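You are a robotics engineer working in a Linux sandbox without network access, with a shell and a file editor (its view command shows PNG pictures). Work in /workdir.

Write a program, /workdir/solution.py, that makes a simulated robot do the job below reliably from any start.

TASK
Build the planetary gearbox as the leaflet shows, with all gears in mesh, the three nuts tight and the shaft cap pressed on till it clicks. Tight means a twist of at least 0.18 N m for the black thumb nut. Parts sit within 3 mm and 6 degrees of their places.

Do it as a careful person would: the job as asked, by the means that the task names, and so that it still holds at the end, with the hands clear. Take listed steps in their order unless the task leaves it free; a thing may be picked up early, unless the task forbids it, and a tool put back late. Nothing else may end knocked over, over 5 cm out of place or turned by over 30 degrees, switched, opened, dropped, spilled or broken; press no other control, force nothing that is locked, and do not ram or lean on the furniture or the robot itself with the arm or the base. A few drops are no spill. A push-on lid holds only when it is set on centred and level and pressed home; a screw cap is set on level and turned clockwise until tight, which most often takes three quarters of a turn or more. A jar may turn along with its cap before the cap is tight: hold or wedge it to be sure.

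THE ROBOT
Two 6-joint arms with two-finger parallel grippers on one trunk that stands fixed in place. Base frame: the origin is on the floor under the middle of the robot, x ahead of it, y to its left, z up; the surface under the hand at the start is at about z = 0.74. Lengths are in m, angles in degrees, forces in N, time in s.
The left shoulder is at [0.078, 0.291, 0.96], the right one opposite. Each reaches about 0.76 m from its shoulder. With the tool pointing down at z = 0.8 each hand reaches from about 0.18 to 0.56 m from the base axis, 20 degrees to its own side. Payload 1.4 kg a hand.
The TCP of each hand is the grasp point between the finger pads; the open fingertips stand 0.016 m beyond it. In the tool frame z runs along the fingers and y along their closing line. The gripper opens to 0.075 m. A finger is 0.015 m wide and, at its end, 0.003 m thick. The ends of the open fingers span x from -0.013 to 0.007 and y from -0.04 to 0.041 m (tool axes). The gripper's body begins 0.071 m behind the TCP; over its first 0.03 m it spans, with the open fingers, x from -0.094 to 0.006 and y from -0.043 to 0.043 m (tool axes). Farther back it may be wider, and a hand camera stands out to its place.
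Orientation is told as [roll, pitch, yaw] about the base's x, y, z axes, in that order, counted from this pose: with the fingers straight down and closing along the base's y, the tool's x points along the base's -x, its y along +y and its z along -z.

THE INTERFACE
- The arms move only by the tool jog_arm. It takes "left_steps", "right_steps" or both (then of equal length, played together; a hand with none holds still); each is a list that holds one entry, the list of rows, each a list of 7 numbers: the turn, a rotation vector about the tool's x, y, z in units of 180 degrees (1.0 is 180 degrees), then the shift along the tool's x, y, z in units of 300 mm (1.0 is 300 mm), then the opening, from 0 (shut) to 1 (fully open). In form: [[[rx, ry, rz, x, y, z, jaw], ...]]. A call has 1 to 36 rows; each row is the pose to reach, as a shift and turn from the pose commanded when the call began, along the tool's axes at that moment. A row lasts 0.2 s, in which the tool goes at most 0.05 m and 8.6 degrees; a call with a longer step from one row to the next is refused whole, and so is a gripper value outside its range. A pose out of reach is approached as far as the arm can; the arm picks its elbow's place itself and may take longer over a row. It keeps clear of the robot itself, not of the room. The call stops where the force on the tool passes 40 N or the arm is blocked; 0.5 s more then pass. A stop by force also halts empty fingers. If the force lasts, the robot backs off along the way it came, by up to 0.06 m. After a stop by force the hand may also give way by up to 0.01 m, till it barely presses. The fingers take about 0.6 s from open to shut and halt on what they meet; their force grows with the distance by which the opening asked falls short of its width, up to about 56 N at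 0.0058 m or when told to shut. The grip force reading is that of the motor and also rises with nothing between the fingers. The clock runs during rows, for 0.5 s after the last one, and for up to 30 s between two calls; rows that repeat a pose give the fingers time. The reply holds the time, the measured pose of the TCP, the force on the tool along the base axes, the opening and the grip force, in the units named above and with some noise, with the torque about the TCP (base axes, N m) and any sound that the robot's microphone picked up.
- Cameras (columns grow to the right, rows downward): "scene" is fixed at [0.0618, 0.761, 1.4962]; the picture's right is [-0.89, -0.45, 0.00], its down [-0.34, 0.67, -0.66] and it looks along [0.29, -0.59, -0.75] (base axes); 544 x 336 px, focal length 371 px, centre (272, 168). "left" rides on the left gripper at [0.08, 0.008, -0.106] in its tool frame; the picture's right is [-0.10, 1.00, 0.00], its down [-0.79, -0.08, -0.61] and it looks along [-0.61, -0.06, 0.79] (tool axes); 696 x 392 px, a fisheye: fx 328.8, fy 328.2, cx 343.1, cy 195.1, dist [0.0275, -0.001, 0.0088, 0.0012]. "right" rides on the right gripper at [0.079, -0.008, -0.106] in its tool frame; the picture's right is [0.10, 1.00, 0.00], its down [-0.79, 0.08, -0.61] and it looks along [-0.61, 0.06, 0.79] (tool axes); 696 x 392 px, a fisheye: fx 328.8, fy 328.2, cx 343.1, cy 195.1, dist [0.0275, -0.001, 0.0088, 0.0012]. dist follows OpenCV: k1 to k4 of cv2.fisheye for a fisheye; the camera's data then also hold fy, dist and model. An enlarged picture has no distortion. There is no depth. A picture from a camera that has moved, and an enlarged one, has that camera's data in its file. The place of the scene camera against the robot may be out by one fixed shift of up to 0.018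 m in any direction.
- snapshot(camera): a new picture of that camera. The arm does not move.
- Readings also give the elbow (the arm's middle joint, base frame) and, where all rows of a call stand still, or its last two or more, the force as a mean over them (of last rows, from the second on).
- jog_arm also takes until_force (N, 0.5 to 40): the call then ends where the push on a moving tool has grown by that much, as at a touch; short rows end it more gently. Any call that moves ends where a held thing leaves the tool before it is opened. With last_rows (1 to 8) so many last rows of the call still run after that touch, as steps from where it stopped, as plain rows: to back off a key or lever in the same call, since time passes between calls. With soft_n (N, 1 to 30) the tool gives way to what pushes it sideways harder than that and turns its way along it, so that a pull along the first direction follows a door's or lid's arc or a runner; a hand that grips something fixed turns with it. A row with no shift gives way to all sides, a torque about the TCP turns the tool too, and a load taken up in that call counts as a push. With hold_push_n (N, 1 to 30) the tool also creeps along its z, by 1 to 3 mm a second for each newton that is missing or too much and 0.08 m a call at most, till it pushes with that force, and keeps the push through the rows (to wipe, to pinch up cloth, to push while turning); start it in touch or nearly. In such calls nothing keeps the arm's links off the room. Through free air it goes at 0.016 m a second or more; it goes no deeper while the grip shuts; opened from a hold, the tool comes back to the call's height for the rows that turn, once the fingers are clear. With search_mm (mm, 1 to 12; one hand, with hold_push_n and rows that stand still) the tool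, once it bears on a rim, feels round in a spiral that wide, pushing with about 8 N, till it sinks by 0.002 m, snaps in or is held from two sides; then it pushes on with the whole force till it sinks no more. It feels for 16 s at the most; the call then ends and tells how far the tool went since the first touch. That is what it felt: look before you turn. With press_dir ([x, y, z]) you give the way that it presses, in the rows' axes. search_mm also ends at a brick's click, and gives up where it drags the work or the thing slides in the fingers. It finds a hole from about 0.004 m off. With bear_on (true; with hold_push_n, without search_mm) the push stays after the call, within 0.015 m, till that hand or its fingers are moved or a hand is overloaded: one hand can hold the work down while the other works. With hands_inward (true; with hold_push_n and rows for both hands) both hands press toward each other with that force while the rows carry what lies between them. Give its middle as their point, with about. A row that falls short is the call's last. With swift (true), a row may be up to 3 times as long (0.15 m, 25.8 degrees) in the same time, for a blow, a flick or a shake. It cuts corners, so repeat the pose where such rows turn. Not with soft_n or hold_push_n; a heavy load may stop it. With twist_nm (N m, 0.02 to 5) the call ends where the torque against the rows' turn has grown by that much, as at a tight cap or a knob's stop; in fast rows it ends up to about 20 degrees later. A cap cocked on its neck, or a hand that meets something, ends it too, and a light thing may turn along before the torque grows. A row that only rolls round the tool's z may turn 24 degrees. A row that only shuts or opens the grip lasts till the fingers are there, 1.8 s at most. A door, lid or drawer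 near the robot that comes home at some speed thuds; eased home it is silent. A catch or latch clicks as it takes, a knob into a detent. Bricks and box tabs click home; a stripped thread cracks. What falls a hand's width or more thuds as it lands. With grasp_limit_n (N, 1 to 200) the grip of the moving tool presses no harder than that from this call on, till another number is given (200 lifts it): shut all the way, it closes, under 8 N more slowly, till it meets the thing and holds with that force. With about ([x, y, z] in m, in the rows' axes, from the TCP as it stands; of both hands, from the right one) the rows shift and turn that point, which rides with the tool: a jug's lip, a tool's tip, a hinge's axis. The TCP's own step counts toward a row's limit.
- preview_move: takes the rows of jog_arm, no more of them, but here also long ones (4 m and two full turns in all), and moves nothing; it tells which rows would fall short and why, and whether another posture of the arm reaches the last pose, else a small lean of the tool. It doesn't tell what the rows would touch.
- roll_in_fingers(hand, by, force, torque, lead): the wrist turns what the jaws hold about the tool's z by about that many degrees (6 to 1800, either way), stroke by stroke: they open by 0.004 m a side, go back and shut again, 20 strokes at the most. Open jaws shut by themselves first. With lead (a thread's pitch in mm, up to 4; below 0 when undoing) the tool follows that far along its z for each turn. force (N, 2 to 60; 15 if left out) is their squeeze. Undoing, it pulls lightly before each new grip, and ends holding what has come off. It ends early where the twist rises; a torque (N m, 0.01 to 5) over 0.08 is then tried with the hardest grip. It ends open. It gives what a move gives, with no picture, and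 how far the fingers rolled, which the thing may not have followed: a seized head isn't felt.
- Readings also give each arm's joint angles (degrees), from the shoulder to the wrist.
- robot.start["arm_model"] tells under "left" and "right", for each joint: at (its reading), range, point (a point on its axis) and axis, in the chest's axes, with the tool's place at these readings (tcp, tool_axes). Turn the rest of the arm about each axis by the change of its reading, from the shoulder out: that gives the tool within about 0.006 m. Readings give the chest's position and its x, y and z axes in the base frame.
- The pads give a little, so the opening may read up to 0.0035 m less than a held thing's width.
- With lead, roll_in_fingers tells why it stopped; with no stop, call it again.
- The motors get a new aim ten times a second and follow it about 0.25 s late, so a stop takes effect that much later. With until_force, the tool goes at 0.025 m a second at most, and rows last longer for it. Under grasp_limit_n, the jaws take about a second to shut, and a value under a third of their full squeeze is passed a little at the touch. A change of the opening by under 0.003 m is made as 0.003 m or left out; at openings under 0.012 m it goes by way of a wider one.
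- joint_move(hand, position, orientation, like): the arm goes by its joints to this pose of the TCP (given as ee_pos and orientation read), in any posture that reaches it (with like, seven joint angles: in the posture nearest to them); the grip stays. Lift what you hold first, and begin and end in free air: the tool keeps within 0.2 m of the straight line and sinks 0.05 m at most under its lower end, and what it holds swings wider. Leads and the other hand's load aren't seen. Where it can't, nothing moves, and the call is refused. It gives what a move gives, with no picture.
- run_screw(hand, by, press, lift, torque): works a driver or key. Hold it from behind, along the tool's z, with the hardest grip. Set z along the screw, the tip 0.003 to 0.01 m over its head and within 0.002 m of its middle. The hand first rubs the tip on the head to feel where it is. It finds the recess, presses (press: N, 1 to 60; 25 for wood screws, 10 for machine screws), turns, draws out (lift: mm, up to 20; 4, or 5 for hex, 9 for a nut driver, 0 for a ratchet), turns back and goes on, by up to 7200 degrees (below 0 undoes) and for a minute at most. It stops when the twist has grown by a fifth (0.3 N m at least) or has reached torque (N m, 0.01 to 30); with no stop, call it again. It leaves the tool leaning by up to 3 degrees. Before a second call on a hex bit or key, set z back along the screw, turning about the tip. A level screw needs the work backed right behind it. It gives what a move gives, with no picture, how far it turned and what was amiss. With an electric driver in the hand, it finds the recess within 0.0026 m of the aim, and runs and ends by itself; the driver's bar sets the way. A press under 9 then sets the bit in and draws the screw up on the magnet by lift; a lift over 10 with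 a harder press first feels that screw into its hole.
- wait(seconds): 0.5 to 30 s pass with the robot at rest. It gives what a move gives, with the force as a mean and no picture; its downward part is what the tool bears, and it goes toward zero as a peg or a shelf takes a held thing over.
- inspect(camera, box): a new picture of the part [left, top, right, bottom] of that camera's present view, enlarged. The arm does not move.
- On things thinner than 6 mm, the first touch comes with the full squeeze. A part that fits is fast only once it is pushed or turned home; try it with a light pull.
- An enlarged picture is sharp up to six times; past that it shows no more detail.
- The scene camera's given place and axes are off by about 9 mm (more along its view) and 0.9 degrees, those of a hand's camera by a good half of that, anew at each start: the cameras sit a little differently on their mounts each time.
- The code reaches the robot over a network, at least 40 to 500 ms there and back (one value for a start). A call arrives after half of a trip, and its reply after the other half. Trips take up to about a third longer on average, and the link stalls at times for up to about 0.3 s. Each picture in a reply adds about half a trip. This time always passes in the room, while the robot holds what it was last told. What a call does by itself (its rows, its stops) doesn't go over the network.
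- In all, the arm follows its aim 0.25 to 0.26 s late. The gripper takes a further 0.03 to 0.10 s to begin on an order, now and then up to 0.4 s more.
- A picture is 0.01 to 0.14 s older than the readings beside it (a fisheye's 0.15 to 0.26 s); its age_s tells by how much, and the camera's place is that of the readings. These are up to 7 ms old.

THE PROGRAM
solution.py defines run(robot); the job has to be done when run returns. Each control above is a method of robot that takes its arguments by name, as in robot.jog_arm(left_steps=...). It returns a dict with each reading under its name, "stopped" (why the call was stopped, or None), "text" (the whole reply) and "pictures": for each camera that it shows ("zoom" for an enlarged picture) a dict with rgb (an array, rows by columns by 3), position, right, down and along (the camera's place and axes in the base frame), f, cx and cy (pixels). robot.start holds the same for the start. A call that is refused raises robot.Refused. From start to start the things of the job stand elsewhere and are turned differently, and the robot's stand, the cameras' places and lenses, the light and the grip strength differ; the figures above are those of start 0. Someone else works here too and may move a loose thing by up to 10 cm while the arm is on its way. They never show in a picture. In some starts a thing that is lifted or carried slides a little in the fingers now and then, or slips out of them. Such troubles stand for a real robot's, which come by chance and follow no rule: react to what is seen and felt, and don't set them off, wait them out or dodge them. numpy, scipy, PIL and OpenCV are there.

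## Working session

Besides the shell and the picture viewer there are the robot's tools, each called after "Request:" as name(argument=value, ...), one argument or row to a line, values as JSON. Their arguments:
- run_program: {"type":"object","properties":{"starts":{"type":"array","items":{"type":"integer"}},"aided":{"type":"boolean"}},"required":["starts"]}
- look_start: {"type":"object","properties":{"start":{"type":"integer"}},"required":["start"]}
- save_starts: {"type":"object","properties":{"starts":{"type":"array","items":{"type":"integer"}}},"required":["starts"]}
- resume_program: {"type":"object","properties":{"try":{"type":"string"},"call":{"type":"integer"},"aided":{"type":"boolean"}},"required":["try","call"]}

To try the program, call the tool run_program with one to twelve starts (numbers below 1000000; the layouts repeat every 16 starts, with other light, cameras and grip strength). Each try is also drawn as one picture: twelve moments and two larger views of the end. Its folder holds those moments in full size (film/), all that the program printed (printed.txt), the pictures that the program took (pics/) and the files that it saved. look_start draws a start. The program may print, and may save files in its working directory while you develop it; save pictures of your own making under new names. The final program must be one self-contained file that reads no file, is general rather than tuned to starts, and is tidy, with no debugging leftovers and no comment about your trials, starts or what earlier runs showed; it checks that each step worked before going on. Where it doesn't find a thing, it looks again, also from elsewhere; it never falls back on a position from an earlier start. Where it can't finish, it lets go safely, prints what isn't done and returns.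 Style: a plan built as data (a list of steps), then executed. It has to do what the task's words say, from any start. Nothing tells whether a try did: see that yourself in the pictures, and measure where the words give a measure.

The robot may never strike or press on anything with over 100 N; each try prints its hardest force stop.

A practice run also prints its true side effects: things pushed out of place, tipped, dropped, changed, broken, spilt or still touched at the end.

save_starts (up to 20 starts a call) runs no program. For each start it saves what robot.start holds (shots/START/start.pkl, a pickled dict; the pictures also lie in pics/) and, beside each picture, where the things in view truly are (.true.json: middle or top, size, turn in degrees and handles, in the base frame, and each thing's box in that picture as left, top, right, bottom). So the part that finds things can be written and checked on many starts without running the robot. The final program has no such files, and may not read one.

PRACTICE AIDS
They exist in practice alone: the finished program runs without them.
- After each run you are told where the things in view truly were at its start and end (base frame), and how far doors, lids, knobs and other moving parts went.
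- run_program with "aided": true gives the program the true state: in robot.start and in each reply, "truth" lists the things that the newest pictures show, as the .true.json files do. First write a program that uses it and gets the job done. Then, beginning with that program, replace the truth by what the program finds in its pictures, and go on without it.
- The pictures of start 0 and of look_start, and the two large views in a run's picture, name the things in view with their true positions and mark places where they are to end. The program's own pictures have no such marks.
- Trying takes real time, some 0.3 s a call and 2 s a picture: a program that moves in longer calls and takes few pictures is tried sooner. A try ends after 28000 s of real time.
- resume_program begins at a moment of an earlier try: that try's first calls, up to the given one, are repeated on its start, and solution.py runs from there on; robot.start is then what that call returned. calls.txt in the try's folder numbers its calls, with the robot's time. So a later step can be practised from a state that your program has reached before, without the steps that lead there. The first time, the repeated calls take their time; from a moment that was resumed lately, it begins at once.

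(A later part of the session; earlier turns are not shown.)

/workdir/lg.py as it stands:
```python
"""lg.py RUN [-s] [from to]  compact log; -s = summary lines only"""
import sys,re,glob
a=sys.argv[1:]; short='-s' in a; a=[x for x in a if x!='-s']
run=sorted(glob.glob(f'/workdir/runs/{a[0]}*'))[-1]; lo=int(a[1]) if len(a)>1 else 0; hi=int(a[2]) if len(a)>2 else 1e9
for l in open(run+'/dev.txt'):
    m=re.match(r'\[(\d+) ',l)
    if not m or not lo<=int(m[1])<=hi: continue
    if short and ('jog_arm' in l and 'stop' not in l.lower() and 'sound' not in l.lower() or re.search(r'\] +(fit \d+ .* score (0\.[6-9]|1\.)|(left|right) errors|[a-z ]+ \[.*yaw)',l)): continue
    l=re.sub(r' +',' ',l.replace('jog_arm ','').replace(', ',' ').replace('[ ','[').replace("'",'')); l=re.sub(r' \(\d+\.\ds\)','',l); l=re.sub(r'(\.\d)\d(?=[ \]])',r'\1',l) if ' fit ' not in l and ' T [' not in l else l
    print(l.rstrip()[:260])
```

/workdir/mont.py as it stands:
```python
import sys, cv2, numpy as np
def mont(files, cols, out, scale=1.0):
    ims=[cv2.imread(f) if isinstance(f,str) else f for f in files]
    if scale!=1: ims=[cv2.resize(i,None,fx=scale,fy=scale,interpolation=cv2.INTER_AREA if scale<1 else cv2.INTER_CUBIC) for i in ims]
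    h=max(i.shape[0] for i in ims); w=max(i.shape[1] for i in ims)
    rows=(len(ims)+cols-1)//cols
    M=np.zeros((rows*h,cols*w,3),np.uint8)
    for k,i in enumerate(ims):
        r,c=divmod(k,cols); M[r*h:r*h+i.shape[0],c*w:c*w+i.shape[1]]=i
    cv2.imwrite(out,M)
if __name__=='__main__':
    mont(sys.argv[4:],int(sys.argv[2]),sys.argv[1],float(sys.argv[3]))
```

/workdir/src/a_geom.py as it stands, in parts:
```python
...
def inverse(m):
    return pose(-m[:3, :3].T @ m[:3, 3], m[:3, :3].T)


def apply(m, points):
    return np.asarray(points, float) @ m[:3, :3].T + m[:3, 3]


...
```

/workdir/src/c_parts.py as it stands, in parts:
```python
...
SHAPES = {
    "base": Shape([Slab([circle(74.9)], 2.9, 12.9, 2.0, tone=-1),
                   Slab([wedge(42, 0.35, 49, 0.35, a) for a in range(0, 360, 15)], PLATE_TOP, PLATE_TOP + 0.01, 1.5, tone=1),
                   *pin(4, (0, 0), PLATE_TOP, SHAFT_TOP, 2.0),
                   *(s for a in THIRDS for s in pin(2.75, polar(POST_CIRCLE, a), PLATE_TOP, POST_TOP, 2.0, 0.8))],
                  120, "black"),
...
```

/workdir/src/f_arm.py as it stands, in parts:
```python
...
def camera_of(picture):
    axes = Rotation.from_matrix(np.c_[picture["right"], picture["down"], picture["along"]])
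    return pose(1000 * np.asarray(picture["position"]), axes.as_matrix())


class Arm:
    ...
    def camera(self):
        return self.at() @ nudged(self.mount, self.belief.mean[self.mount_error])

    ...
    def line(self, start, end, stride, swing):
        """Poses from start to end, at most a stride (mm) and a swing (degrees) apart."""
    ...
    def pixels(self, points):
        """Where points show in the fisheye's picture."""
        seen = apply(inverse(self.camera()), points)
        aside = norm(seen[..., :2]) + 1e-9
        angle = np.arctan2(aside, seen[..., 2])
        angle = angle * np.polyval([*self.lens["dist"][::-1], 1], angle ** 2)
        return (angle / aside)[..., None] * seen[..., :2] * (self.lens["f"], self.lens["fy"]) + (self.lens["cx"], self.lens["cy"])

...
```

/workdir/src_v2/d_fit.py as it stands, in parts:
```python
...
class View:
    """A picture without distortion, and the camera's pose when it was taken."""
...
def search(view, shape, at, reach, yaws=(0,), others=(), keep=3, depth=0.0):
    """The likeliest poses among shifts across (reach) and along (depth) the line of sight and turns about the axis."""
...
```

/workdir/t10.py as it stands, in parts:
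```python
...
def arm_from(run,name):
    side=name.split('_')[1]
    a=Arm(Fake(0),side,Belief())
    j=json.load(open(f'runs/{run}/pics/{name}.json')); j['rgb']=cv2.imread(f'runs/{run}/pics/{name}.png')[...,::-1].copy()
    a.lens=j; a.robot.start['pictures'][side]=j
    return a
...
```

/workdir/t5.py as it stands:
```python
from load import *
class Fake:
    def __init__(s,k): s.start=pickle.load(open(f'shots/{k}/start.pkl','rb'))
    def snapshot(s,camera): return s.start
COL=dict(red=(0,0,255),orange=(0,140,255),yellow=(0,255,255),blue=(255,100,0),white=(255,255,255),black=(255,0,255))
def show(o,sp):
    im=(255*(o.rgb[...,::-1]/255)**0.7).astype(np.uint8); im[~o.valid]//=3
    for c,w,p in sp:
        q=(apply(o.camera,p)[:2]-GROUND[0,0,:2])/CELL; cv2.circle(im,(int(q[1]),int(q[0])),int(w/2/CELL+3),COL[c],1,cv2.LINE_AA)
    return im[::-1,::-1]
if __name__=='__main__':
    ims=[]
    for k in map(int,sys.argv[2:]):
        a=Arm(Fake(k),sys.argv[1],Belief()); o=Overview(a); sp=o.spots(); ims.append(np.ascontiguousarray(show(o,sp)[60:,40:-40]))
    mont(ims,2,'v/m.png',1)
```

View /workdir/v/scenes_a.png

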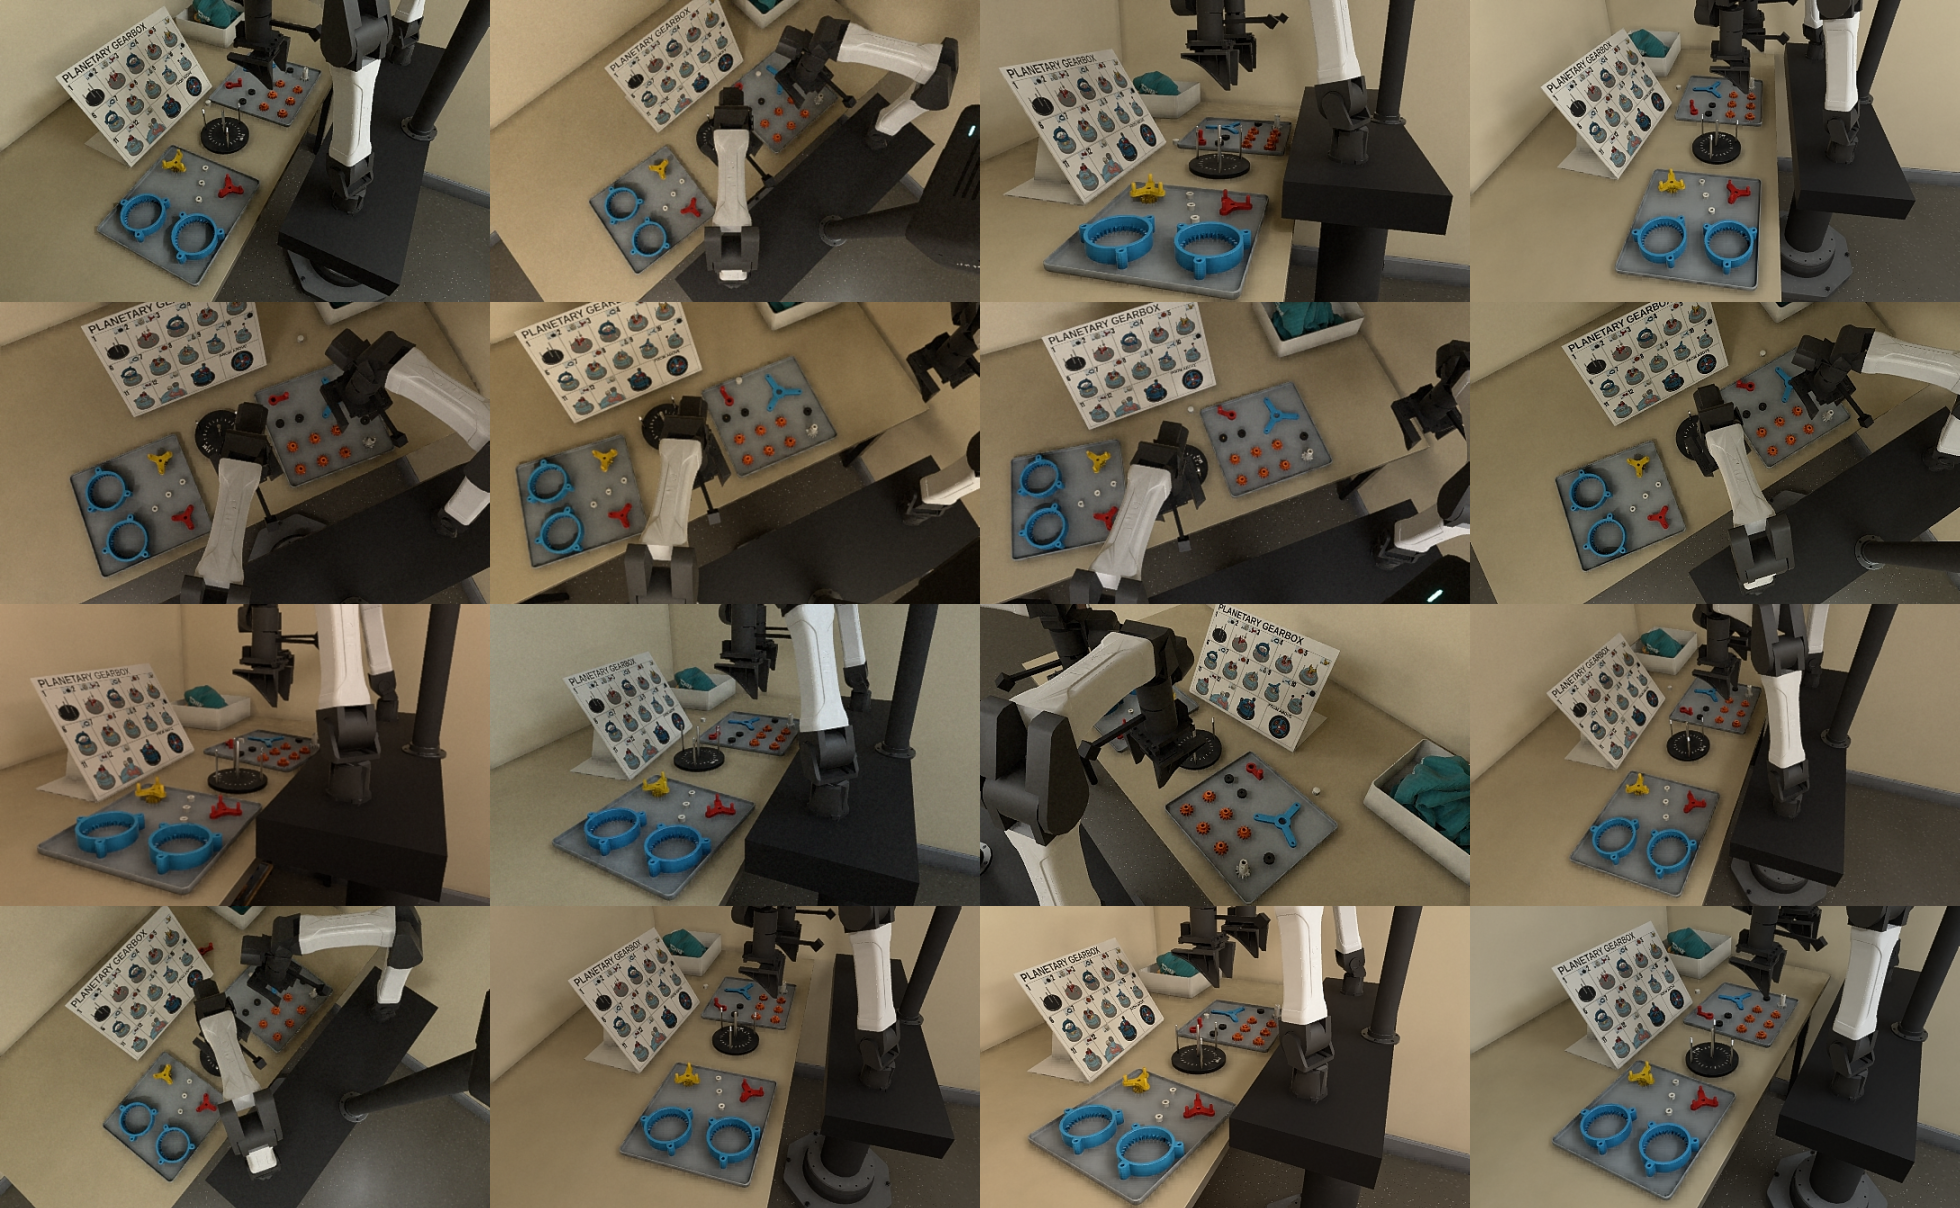

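```bash
cd /workdir && cat > t15.py <<'EOF'
import pickle,numpy as np,cv2
tiles=[]
for s in range(16):
    st=pickle.load(open(f'shots/{s}/start.pkl','rb')); p=st['pictures']['scene']
    X,Y=np.meshgrid(np.arange(820,200,-2.0),np.arange(680,-420,-2.0),indexing='ij')
    P=np.dstack([X,Y,np.full_like(X,752)])-1000*np.array(p['position'])
    z=P@p['along']; u=p['f']*(P@p['right'])/z+p['cx']; v=p['f']*(P@p['down'])/z+p['cy']
    im=cv2.remap(np.asarray(p['rgb']),u.astype('f'),v.astype('f'),cv2.INTER_CUBIC)[...,::-1].copy()
    im=(255*(im/255)**0.75).astype(np.uint8)
    for x in range(300,801,100): cv2.line(im,(0,(820-x)//2),(549,(820-x)//2),(0,255,0),1) if 0 else cv2.line(im,(0,(820-x)//2),(8,(820-x)//2),(0,255,0),1)
    for y in range(-400,601,100): cv2.line(im,((680-y)//2,300),((680-y)//2,310),(0,255,0),1)
    cv2.putText(im,str(s),(12,25),0,0.8,(255,255,255),2); tiles.append(im)
cv2.imwrite('v/a.jpg',np.vstack([np.hstack(tiles[i:i+3]) for i in (0,3,6,9)]),[1,88])
EOF
python t15.py
```

```text
(no output)
```

View /workdir/v/a.jpg

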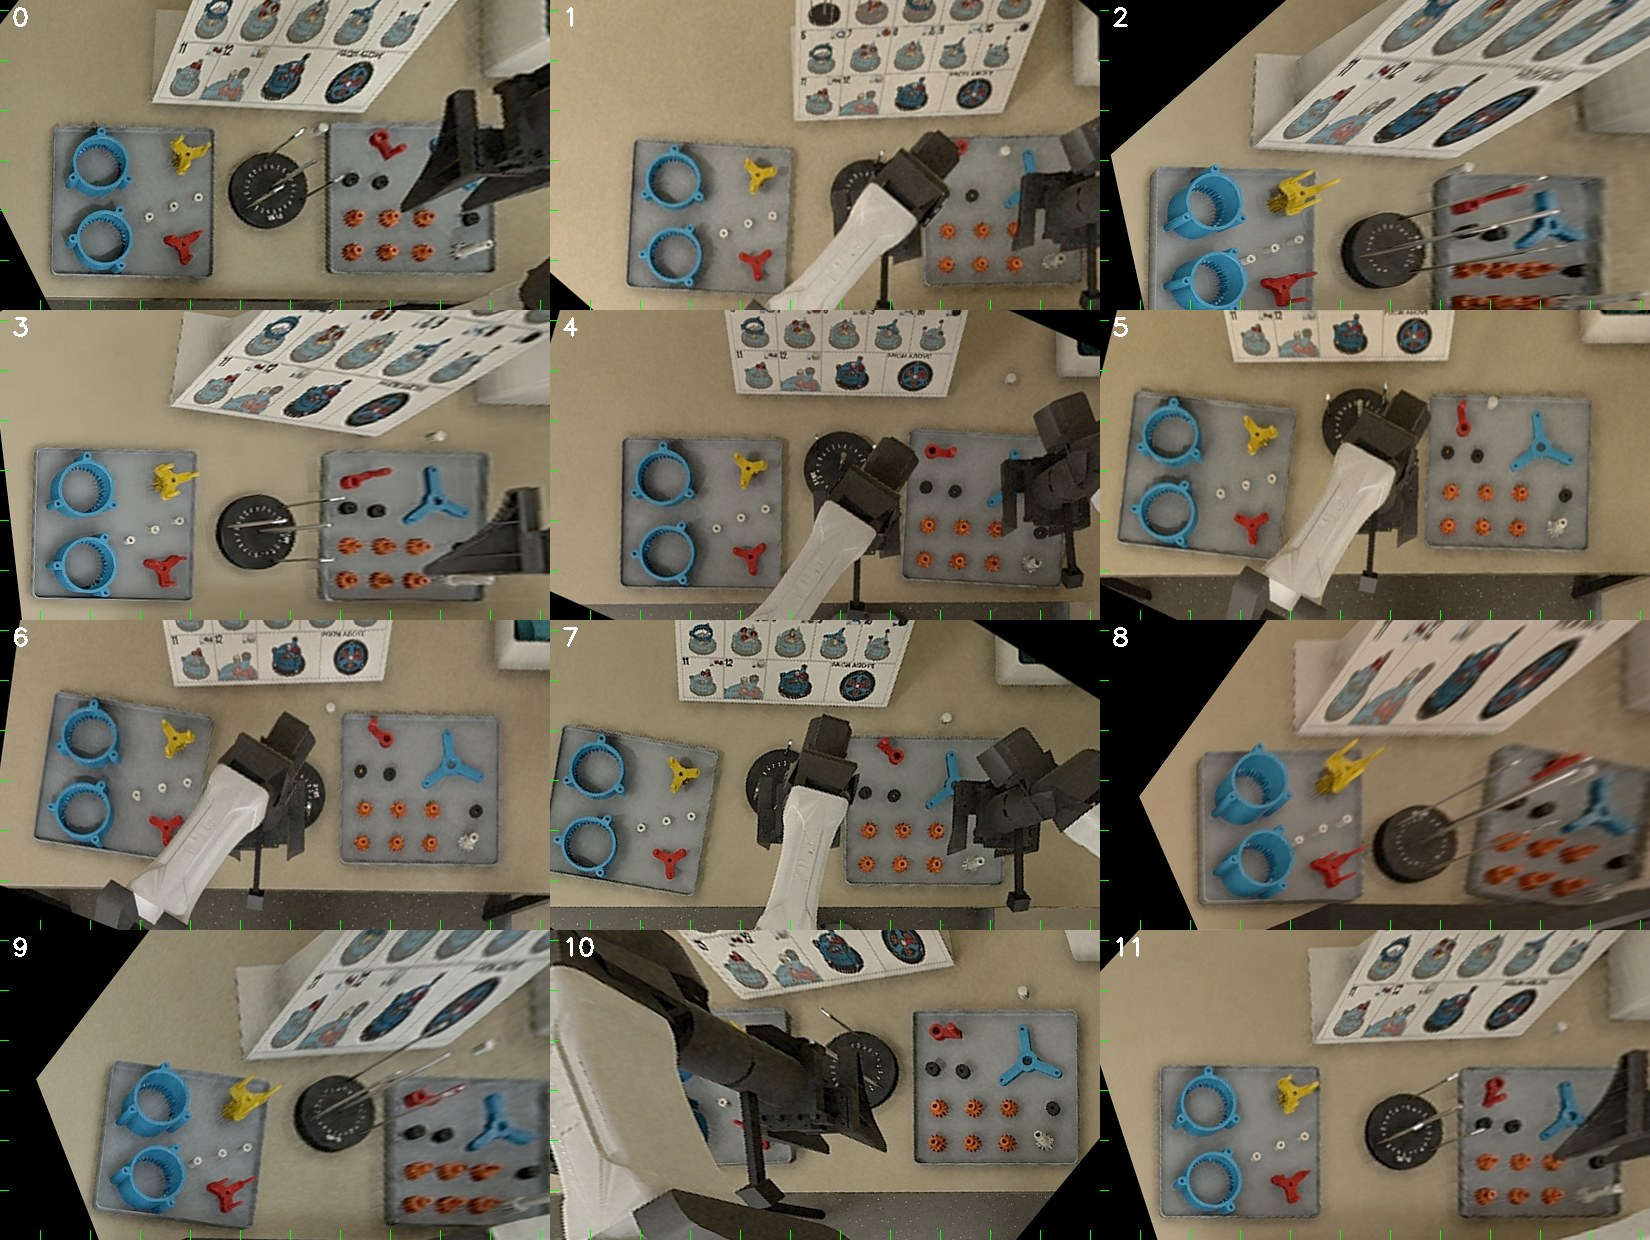

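```bash
cd /workdir && cat load.py; echo ------; cat t12.py | head -50; echo ------; ls runs/030_start19 runs/030_start19/pics | head -70; python - <<'EOF'
import glob,re,collections
g=collections.defaultdict(list)
for f in sorted(glob.glob('/workdir/runs/0[12]*/dev.txt')+glob.glob('/workdir/runs/03*/dev.txt')):
    step=None;prev=0
    for l in open(f):
        m=re.search(r'STEP (\d+) (.*)',l)
        if m: step=re.sub(r' \d$','',m[2].strip())
        m=re.search(r'jog_arm \w+ 1 .*gap ([\d.]+) ([\d.]+)',l)
        if m and float(m[2])>30: g[step].append((float(m[1]),float(m[2])))
for k,v in g.items(): print(k,len(v),sorted(set(x for x,_ in v)),min(y for _,y in v),max(y for _,y in v))
EOF
```

```text
import glob,pickle,sys
for _f in sorted(glob.glob('/workdir/src/[a-y]_*.py')): exec(compile(open(_f).read(),_f,'exec'))
from mont import mont
def view_of(p):
    R=np.c_[p['right'],p['down'],p['along']]; u,s,vt=np.linalg.svd(R)
    return View(p['rgb'],p['f'],p['cx'],p['cy'],pose(np.array(p['position'])*1000,u@vt))
def draw(view,items,scale=1,gamma=0.7,crop=None):
    im=(255*(view.rgb[...,::-1]/255)**gamma).astype(np.uint8)
    if scale!=1: im=cv2.resize(im,None,fx=scale,fy=scale,interpolation=cv2.INTER_CUBIC)
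    im=np.ascontiguousarray(im); allp=[]
    for k,(shape,at) in enumerate(items):
        o=Outline(view,shape,at,[it for j,it in enumerate(items) if j!=k]); allp.append(o.pixels)
        for p,sil in zip(o.pixels,o.weight>0.5):
            cv2.circle(im,tuple(int(v) for v in ((p+0.5)*scale-0.5)*16),14,(0,255,0) if sil else (255,0,255),-1,cv2.LINE_AA,4)
    if crop and len(allp[0]):
        lo=np.maximum(allp[0].min(0)-15,0)*scale; hi=(allp[0].max(0)+15)*scale
        im=im[int(lo[1]):int(hi[1]),int(lo[0]):int(hi[0])]; s=crop/max(im.shape[:2]); im=cv2.resize(im,None,fx=s,fy=s,interpolation=cv2.INTER_AREA if s<1 else cv2.INTER_CUBIC)
    return im
from scipy.spatial import cKDTree
np.set_printoptions(precision=2,suppress=True,linewidth=170)
def solve_shape(make,par,views,ats,free,reach=(2,1,0.6,0.4,0.3,0.3),prior=None,psig=1.5,others=None,verbose=True):
    """joint Gauss-Newton on shape parameters and one pose per view; prior: list of (mean,spread)"""
    par=dict(par); p0=dict(par); ats=list(ats)
    for R in reach:
        S=make(par); Sd=[make({**par,k:par[k]+0.05}) for k in free]; n=len(free)
        H=np.zeros((n+6*len(views),)*2); g=np.zeros(len(H)); sc=[]
        for i,v in enumerate(views):
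            ot=others[i] if others else ()
            pm,ps=prior[i] if prior else (ats[i],spread_of(10,3))
            f=refine(v,S,ats[i],pm,ps,ot,reach=R); ats[i]=at=f.at; sc.append(f.score)
            o=Outline(v,S,at,ot); s=v.scale_at(at[:3,3]); w=max(R*s*0.7,1)
            off,sure=match(*o.peaks(int(2.5*w+2)),w); W=sure*o.weight/(0.1*s+0.3)**2*0.25
            J=np.zeros((len(off),len(H))); J[:,n+6*i:n+6*i+6]=o.slopes(at)
            key=lambda p,a,w:np.c_[p,w*3]
            for k,S2 in enumerate(Sd):
                r2=S2.edges(apply(inverse(at),v.camera[:3,3])); d,j=cKDTree(key(r2[:,:3],0,r2[:,6:9])).query(key(o.points,0,o.away))
                dp=r2[j,:3]-o.points; al=o.along+r2[j,3:6]; al/=norm(al)[:,None]+1e-9
                dp-=(dp*al).sum(1)[:,None]*al
                dp[norm(dp)>0.2]=0
                J[:,k]=((v.project(apply(at,o.points+dp))-o.pixels)*o.normals).sum(1)/0.05
            H+=J.T@(J*W[:,None]); g+=J.T@(W*off); F=np.linalg.inv(ps)
            H[n+6*i:n+6*i+6,n+6*i:n+6*i+6]+=F; g[n+6*i:n+6*i+6]-=F@difference(at,pm)
        for k,name in enumerate(free): H[k,k]+=1/psig**2; g[k]-=(par[name]-p0[name])/psig**2
        x=np.linalg.solve(H,g); sd=np.sqrt(np.diag(np.linalg.inv(H)))
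        for k,name in enumerate(free): par[name]+=x[k]
        ats=[nudged(a,x[n+6*i:n+6*i+6]) for i,a in enumerate(ats)]
    if verbose: print('  '.join(f'{k}={par[k]:.2f}({sd[j]:.2f})' for j,k in enumerate(free)),'| scores',np.round(sc,2))
    return par,ats

def vw(e): return View(e['rgb'],e['f'],*e['c'],e['cam'])
------
from load import *
from t5 import Fake
import time
dlog=lambda *a:None
B=Belief(); arms=[Arm(Fake(0),s,B) for s in ('left','right')]
for a in arms: B.mean[a.errors]=[8,0,-3,0,-0.9,0,0,0.5,0,2,0,0,1,0]
def mk(kind,at,shape=None):
    b=Body(B,kind); b.attach(None,at,np.zeros(6))
    if shape: b.shape=shape
    return b
S0=SHAPES['base']; S1=S0
for a in THIRDS: S1=S1.joined(SHAPES['spacer'],upright((*polar(62,a),14)))
S1=S1.joined(SHAPES['ring'],upright((0,0,24))); S2=S1.joined(SHAPES['ring'],upright((0,0,52))); S3=S2.joined(SHAPES['bridge'],upright((0,0,80)))
def best(room,arm,kind,seat):
    out=(np.inf,0,0)
    for t in TILTS:
        c0=((t-10)/12)**2
        if c0>out[0] and t>10: break
        xy,cl,w,tips=GRIPS[kind][0]
        g=Grip(xy,cl,w,tips,t); c,yaw,above=room.landing(arm,g.hold,w,seat)
        if c+c0<out[0]: out=(c+c0,above,t)
    return out
if __name__=='__main__':
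  for x,y in ((340,160),(420,95),(420,160)):
    print('BASE',x,y)
    for beta in range(0,120,20):
        base=mk('base',upright((x,y,740),beta),S1); room=Room([base]); line=f'b{beta:3d} lower:'
        for g in range(0,120,20):
            r=[[best(room,a,'planet',Seat(None,np.r_[polar(30,g+k)+(x,y),764],ANY_YAW,782)) for a in arms] for k in THIRDS]
            line+=f' g{g}:'+'/'.join('%.1f'%min(max(q[i][0] for q in r),99) for i in (0,1))+'(%.0f)'%max(min(q)[1] for q in r)
        room=Room([mk('base',upright((x,y,740),beta),S0)])
        r=[[best(room,a,'spacer',Seat(None,np.r_[polar(62,beta+k)+(x,y),754],ANY_YAW,840)) for a in arms[:1]] for k in THIRDS]
        line+=' sp %.1f(%.0f)'%max(q[0][:2] for q in r)
        room=Room([mk('base',upright((x,y,740),beta),S3),mk('sun',upright((x,y,792)))])
        r=[[best(room,a,'nut',Seat(None,np.r_[polar(62,beta+k)+(x,y),834],ANY_YAW,840)) for a in arms] for k in THIRDS]
        line+=' nut '+'/'.join('%.1f'%min(max(q[i][0] for q in r),99) for i in (0,1))
        print(line,flush=True)
------
runs/030_start19:
calls.txt
film
film.png
pics
printed.txt
solution.py
w0.png
w1.png
w2.png
w3.png
w4.png

runs/030_start19/pics:
070_right.json
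070_right.png
073_right.json
073_right.png
075_right.json
075_right.png
080_right.json
080_right.png
081_scene.json
081_scene.png
None 24 [0.0, 7.4, 7.6, 17.8, 24.2, 24.5, 24.7] 43.2 57.1
spacer 3 [14.4, 14.6] 55.9 56.3
red carrier 1 [16.1] 56.4 56.4
ring 2 [5.8, 6.0] 55.9 56.0
planet 7 [14.4, 14.6, 14.9] 55.3 56.2
yellow carrier 1 [16.1] 56.2 56.2
sun 1 [16.8] 56.0 56.0
bridge 1 [17.0] 56.1 56.1
nut 72 [24.2, 24.5, 24.7] 55.4 56.5
standing the base within reach 4 [7.3, 7.4, 7.6] 56.0 57.9
a spacer on a post 11 [14.4, 14.5, 14.6, 14.8] 55.7 58.1
the red carrier on the shaft 3 [15.8, 16.0] 55.8 57.4
the lower ring gear 3 [5.7, 5.8, 5.9] 56.4 57.4
a lower planet 9 [14.6, 14.7, 14.8] 56.0 57.2
the yellow carrier 2 [15.8, 16.0] 55.7 57.0
the upper ring gear 2 [5.4, 5.5] 55.7 57.2
an upper planet 10 [14.4, 14.6] 55.8 56.9
the sun gear 1 [16.8] 56.8 56.8
the bridge 1 [17.0] 57.2 57.2
a nut on a post 3 [24.5] 55.4 56.4
tightening a nut 51 [24.2, 24.5, 24.7] 55.3 56.6
the crank 2 [13.0, 13.2] 55.6 55.9
the cap on the shaft 8 [0.0, 17.8, 21.6, 21.8] 38.2 56.1
pressing the cap home 1 [17.8] 55.5 55.5
```

```bash
cd /workdir && ls runs/027_start20 | head -40; ls runs/027_start20/pics | head -40; ls runs/027_start20/pics | wc -l; cat runs/027_start20/pics/$(ls runs/027_start20/pics | grep json | sed -n 2p); python lg.py 027_start20 0 30 | grep -vE ' crept| lag ' | cut -c1-150 | head -50; cat t5.py | head -20; nproc; free -g
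```

```text
calls.txt
dev.txt
film
film.png
fits
pics
printed.txt
solution.py
state_00_c0.pkl
state_01_c60.pkl
state_02_c73.pkl
state_03_c90.pkl
state_04_c105.pkl
state_05_c120.pkl
state_06_c135.pkl
state_07_c154.pkl
state_08_c171.pkl
state_09_c191.pkl
state_10_c208.pkl
state_11_c223.pkl
state_11_c231.pkl
state_12_c254.pkl
state_13_c270.pkl
state_14_c285.pkl
state_15_c300.pkl
state_16_c315.pkl
state_17_c332.pkl
000_left.json
000_left.png
000_right.json
000_right.png
000_scene.json
000_scene.png
005_zoom.json
005_zoom.png
007_right.json
007_right.png
008_zoom.json
008_zoom.png
009_zoom.json
009_zoom.png
011_zoom.json
011_zoom.png
012_zoom.json
012_zoom.png
013_zoom.json
013_zoom.png
014_zoom.json
014_zoom.png
015_zoom.json
015_zoom.png
016_zoom.json
016_zoom.png
018_zoom.json
018_zoom.png
019_zoom.json
019_zoom.png
020_zoom.json
020_zoom.png
023_zoom.json
023_zoom.png
025_zoom.json
025_zoom.png
028_zoom.json
028_zoom.png
030_zoom.json
030_zoom.png
268
{"position": [0.2287, -0.139, 1.1045], "right": [-0.0989, 0.9951, 0.0053], "down": [0.7862, 0.0748, 0.6134], "along": [0.6099, 0.0647, -0.7898], "f": 328.8, "cx": 343.1, "cy": 195.1, "fy": 328.2, "dist": [0.0275, -0.001, 0.0088, 0.0012], "model": "fisheye", "age_s": 0.245}[0 0s] STEP 0 finding the parts
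[1 3s] left 10 [265. 440.4 964. ] [0.0 0.1 30.4] F [-3.0 -2.5 -2.2] T [0.06 -0.01 0.02] gap 75.0 0.1
[2 4s] right 1 [307.4 -129.9 998.3] [0.3 -0.1 0.2] F [-0.9 -1.0 -0.1] T [-0.01 0.01 0.01] gap 75.0 0.1
[3 5s] right 5 [360.3 -202.9 961.4] [0.1 0.2 16.4] F [1.3 -0.2 1.1] T [-0.02 0.02 -0.04] gap 75.0 0.1
[4 5s] mount right [-3.9 -3.1 -3.7 -0.3 -0.3 -0.2]
[5 8s] right 7 [322.3 -198.4 951.9] [0.2 -9.7 5.1] F [2.7 1.4 -0.2] T [0.01 0.0 0.02] gap 75.0 0.0
[7 8s] fit 1 r ring score 0.13 n 692 d [38.65 -30.3 0.46 -1.38 -2.21 -27.62] at [527.39 -268.94 742.96] yaw -27.6
[7 8s] fit 2 r bridge score 0.93 n 670 d [-9.57 0.98 8.09 -0.02 -2.27 4.44] at [488.21 -238.28 750.59] yaw 4.4
[7 8s] fit 3 r bridge score 0.93 n 670 d [0.03 -0. 8.07 -0.12 -2.3 -0. ] at [488.23 -238.28 750.57] yaw 4.4
[8 8s] fit 4 r red carrier score 0.22 n 631 d [-5.71 13.19 9.29 0.32 -0.12 39.7 ] at [525.63 -75.51 751.79] yaw 39.7
[8 8s] fit 5 r crank score 0.86 n 416 d [10.78 20.53 1.68 0.45 -0. -97.58] at [541.11 -68.61 744.18] yaw -97.6
[8 8s] fit 6 r crank score 0.86 n 415 d [-0.06 0.05 1.6 0.08 0.32 0.01] at [541.16 -68.56 744.1 ] yaw -97.6
[9 8s] fit 7 r sun score 0.79 n 674 d [0.59 4. 1.05 0.02 0.1 -3.62] at [315.38 -263.53 743.55] yaw -3.6
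[9 8s] fit 8 r cap score 0.53 n 214 d [8.46 -0. 1.5 0.09 -0.18 0.31] at [326.6 -269.24 744. ] yaw 0.3
[9 8s] fit 9 r sun score 0.79 n 674 d [-0. 0. 1.06 0.02 0.1 -0. ] at [315.38 -263.53 743.56] yaw -3.6
[10 8s] fit 10 r planet score 0.78 n 567 d [4.04 2.38 -0.15 0.04 -0.2 -7.53] at [389.49 -129.67 742.35] yaw -7.5
[10 8s] fit 11 r planet score 0.78 n 567 d [0.01 0.01 -0.17 0.06 -0.19 0. ] at [389.5 -129.66 742.33] yaw -7.5
[11 8s] fit 12 r planet score 0.79 n 543 d [2.42 3.1 0.19 0.09 -0.18 5.53] at [393.4 -61.86 742.69] yaw 5.5
[11 8s] fit 13 r planet score 0.79 n 543 d [0.02 0.01 0.16 0.08 -0.19 -0. ] at [393.42 -61.84 742.66] yaw 5.5
[12 8s] fit 14 r planet score 0.76 n 566 d [2.61 3.99 -0.28 0.11 -0.09 -3.56] at [325.73 -53.43 742.22] yaw -3.6
[12 8s] fit 15 r planet score 0.76 n 566 d [0.01 0.02 -0.31 0.11 -0.09 0. ] at [325.74 -53.41 742.19] yaw -3.6
[13 8s] fit 16 r planet score 0.79 n 583 d [2.76 1.77 -0.46 -0. -0.14 9.36] at [385. -197.8 742.04] yaw 9.4
[13 8s] fit 17 r planet score 0.79 n 583 d [0.01 -0. -0.48 -0.02 -0.13 -0. ] at [385.01 -197.8 742.02] yaw 9.4
[14 8s] fit 18 r planet score 0.78 n 625 d [1.6 0.83 -0.38 -0.01 -0.14 0.37] at [317.19 -189.44 742.12] yaw 0.4
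[14 8s] fit 19 r planet score 0.78 n 625 d [0. 0. -0.39 -0.01 -0.13 -0. ] at [317.2 -189.44 742.11] yaw 0.4
[15 8s] fit 20 r planet score 0.81 n 605 d [ 2.83 2.29 -0.28 0. -0.11 -16.6 ] at [321.37 -121.41 742.22] yaw -16.6
[15 8s] fit 21 r planet score 0.80 n 605 d [0. 0.01 -0.29 0.03 -0.1 0. ] at [321.37 -121.4 742.21] yaw -16.6
[16 8s] fit 22 r nut score 0.81 n 245 d [-3.26 0.02 3.32 0.01 0. 11.31] at [457.15 -116.58 745.82] yaw 11.3
[16 8s] fit 23 r nut score 0.81 n 245 d [-0.01 -0. 3.33 0.01 0. 0. ] at [457.14 -116.58 745.83] yaw 11.3
[17 8s] fit 24 r nut score 0.83 n 242 d [-0.94 2.99 3.6 -0.12 -0.11 11.31] at [375.08 -283.9 746.1 ] yaw 11.3
[17 8s] fit 25 r nut score 0.83 n 242 d [-0. -0. 3.6 -0.14 -0.09 -0. ] at [375.08 -283.9 746.1 ] yaw 11.3
[18 22s] right 14 [492.6 -252.2 912.7] [2.0 8.2 -60.9] F [-4.6 0.2 -1.0] T [-0.01 0.0 0.06] gap 75.0 0.1
[19 22s] fit 26 r bridge score 0.90 n 659 d [-2.22 -0.85 -1.47 -0.3 0.13 -0.04] at [471.61 -241.61 739.83] yaw 4.3
[19 22s] fit 27 r nut score 0.73 n 244 d [1.45 0.78 1.14 0.05 -0.19 -0.07] at [377.04 -282.97 744.63] yaw 11.2
[20 26s] right 12 [410.5 -253.8 899.1] [15.0 -17.5 -21.8] F [1.5 0.0 -0.7] T [0.0 0.03 0.0] gap 75.0 0.1
[21 26s] fit 28 r bridge score 0.95 n 638 d [-0.31 0.39 0.28 0.11 0.14 -0.01] at [472.31 -240.8 742.16] yaw 4.1
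[21 26s] fit 29 r nut score 0.84 n 255 d [-1.28 0.41 1.98 0. -0.28 -0.04] at [374.55 -284.5 745.05] yaw 11.3
[22 30s] right 14 [401. -235.8 895.4] [-16.5 -16.8 38.6] F [2.9 0.8 -0.5] T [0.02 0.05 0.0] gap 75.0 0.1
[23 30s] fit 30 r bridge score 0.90 n 682 d [0.58 0.55 0.22 -0.01 -0.09 0.08] at [472.93 -240.34 742.38] yaw 4.2
[23 30s] fit 31 r crank score 0.94 n 403 d [-0.51 0.21 -1.38 -0.05 -0.03 0.06] at [540.65 -70.06 741.01] yaw -97.9
[23 30s] fit 32 r planet score 0.84 n 574 d [-0.52 0.39 0.12 -0.03 -0.33 -0.06] at [383.14 -197.38 742.37] yaw 9.1
[23 30s] fit 33 r nut score 0.85 n 139 d [-2.15 -1.74 2.39 -0.09 -0.17 -0.52] at [457.01 -118.05 744.96] yaw 10.5
[24 34s] right 12 [471.9 -226.1 913.4] [-2.2 9.4 78.3] F [-6.4 -2.6 -2.3] T [0.03 -0.04 0.0] gap 75.0 0.0
[25 34s] fit 34 r bridge score 0.84 n 704 d [-0.49 0.17 0.24 -0.04 0.01 0.15] at [471.93 -240.79 742.14] yaw 4.2
[25 34s] fit 35 r crank score 0.80 n 418 d [0.06 -0.9 -0.49 0.08 -0.14 0.16] at [540.3 -70.25 740.81] yaw -97.9
[25 34s] fit 36 r planet score 0.86 n 127 d [-0.19 0.55 -1.33 0.07 0.02 0.04] at [387.36 -129.15 741.47] yaw -7.6
[25 34s] fit 37 r planet score 0.81 n 162 d [0.23 0.66 -1.24 0.06 -0.04 0.1 ] at [391.87 -61.41 741.68] yaw 5.5
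[25 34s] fit 38 r planet score 0.79 n 606 d [-0.1 0.42 -1.46 0.04 -0.07 -0.03] at [382.74 -197.29 741.62] yaw 9.3
[25 34s] fit 39 r nut score 0.83 n 248 d [0.07 -1.7 2.3 -0.27 0.03 0.13] at [458.72 -117.26 744.8 ] yaw 11.0
[25 34s] fit 40 r nut score 0.75 n 255 d [1.29 -0.52 3.9 -0. -0.13 -0. ] at [376.72 -284.6 746.7 ] yaw 11.2
from load import *
class Fake:
    def __init__(s,k): s.start=pickle.load(open(f'shots/{k}/start.pkl','rb'))
    def snapshot(s,camera): return s.start
COL=dict(red=(0,0,255),orange=(0,140,255),yellow=(0,255,255),blue=(255,100,0),white=(255,255,255),black=(255,0,255))
def show(o,sp):
    im=(255*(o.rgb[...,::-1]/255)**0.7).astype(np.uint8); im[~o.valid]//=3
    for c,w,p in sp:
        q=(apply(o.camera,p)[:2]-GROUND[0,0,:2])/CELL; cv2.circle(im,(int(q[1]),int(q[0])),int(w/2/CELL+3),COL[c],1,cv2.LINE_AA)
    return im[::-1,::-1]
if __name__=='__main__':
    ims=[]
    for k in map(int,sys.argv[2:]):
        a=Arm(Fake(k),sys.argv[1],Belief()); o=Overview(a); sp=o.spots(); ims.append(np.ascontiguousarray(show(o,sp)[60:,40:-40]))
    mont(ims,2,'v/m.png',1)
2
               total        used        free      shared  buff/cache   available
Mem:               3           0           3           0           0           3
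Swap:              0           0           0
```

```bash
cd /workdir && cat > t16.py <<'EOF'
from load import *
import json,os
dlog=lambda *a:None
class Counting: pass
def restore(name):
    class U(pickle.Unpickler):
        def persistent_load(s,p): return None if p[0]=='robot' else SHAPES[p[1]] if p[0]=='shape' else globals()[p[1]]
    return U(open(name,'rb')).load()[0]
def pic(run,name):
    p=json.load(open(f'runs/{run}/pics/{name}.json')); p['rgb']=cv2.imread(f'runs/{run}/pics/{name}.png')[...,::-1].copy(); return p
def true_cam(arm,p):
    arm.reading=camera_of(p)@inverse(arm.mount); return arm.camera()
def undist(arm,p,f=420,size=(900,760)):
    cam=true_cam(arm,p); u,v=np.meshgrid(np.arange(size[0])-size[0]/2,np.arange(size[1])-size[1]/2)
    pts=apply(cam,np.dstack([u/f,v/f,np.ones_like(u)])*100); px=arm.pixels(pts).astype('f')
    return View(cv2.remap(p['rgb'],px,None,cv2.INTER_CUBIC,borderMode=cv2.BORDER_REPLICATE),f,size[0]/2,size[1]/2,cam)
if __name__=='__main__':
    ims=[]
    for run in ('027_start20','027_start21','027_start22'):
        shop=restore(sorted(glob.glob(f'runs/{run}/state_01*'))[0])
        for fn in sorted(glob.glob(f'runs/{run}/pics/0[0-6]*_[lr]*.json'))[2:5]:
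            name=os.path.basename(fn)[:-5]; arm=shop.left if 'left' in name else shop.right
            v=undist(arm,pic(run,name)); im=np.ascontiguousarray(v.rgb[...,::-1].astype(np.uint8)); cv2.putText(im,run+name,(5,30),0,1,(255,255,255),2); ims.append(im)
    mont(ims,3,'v/m.png',0.6)
EOF
python t16.py
```

```text
(no output)
```

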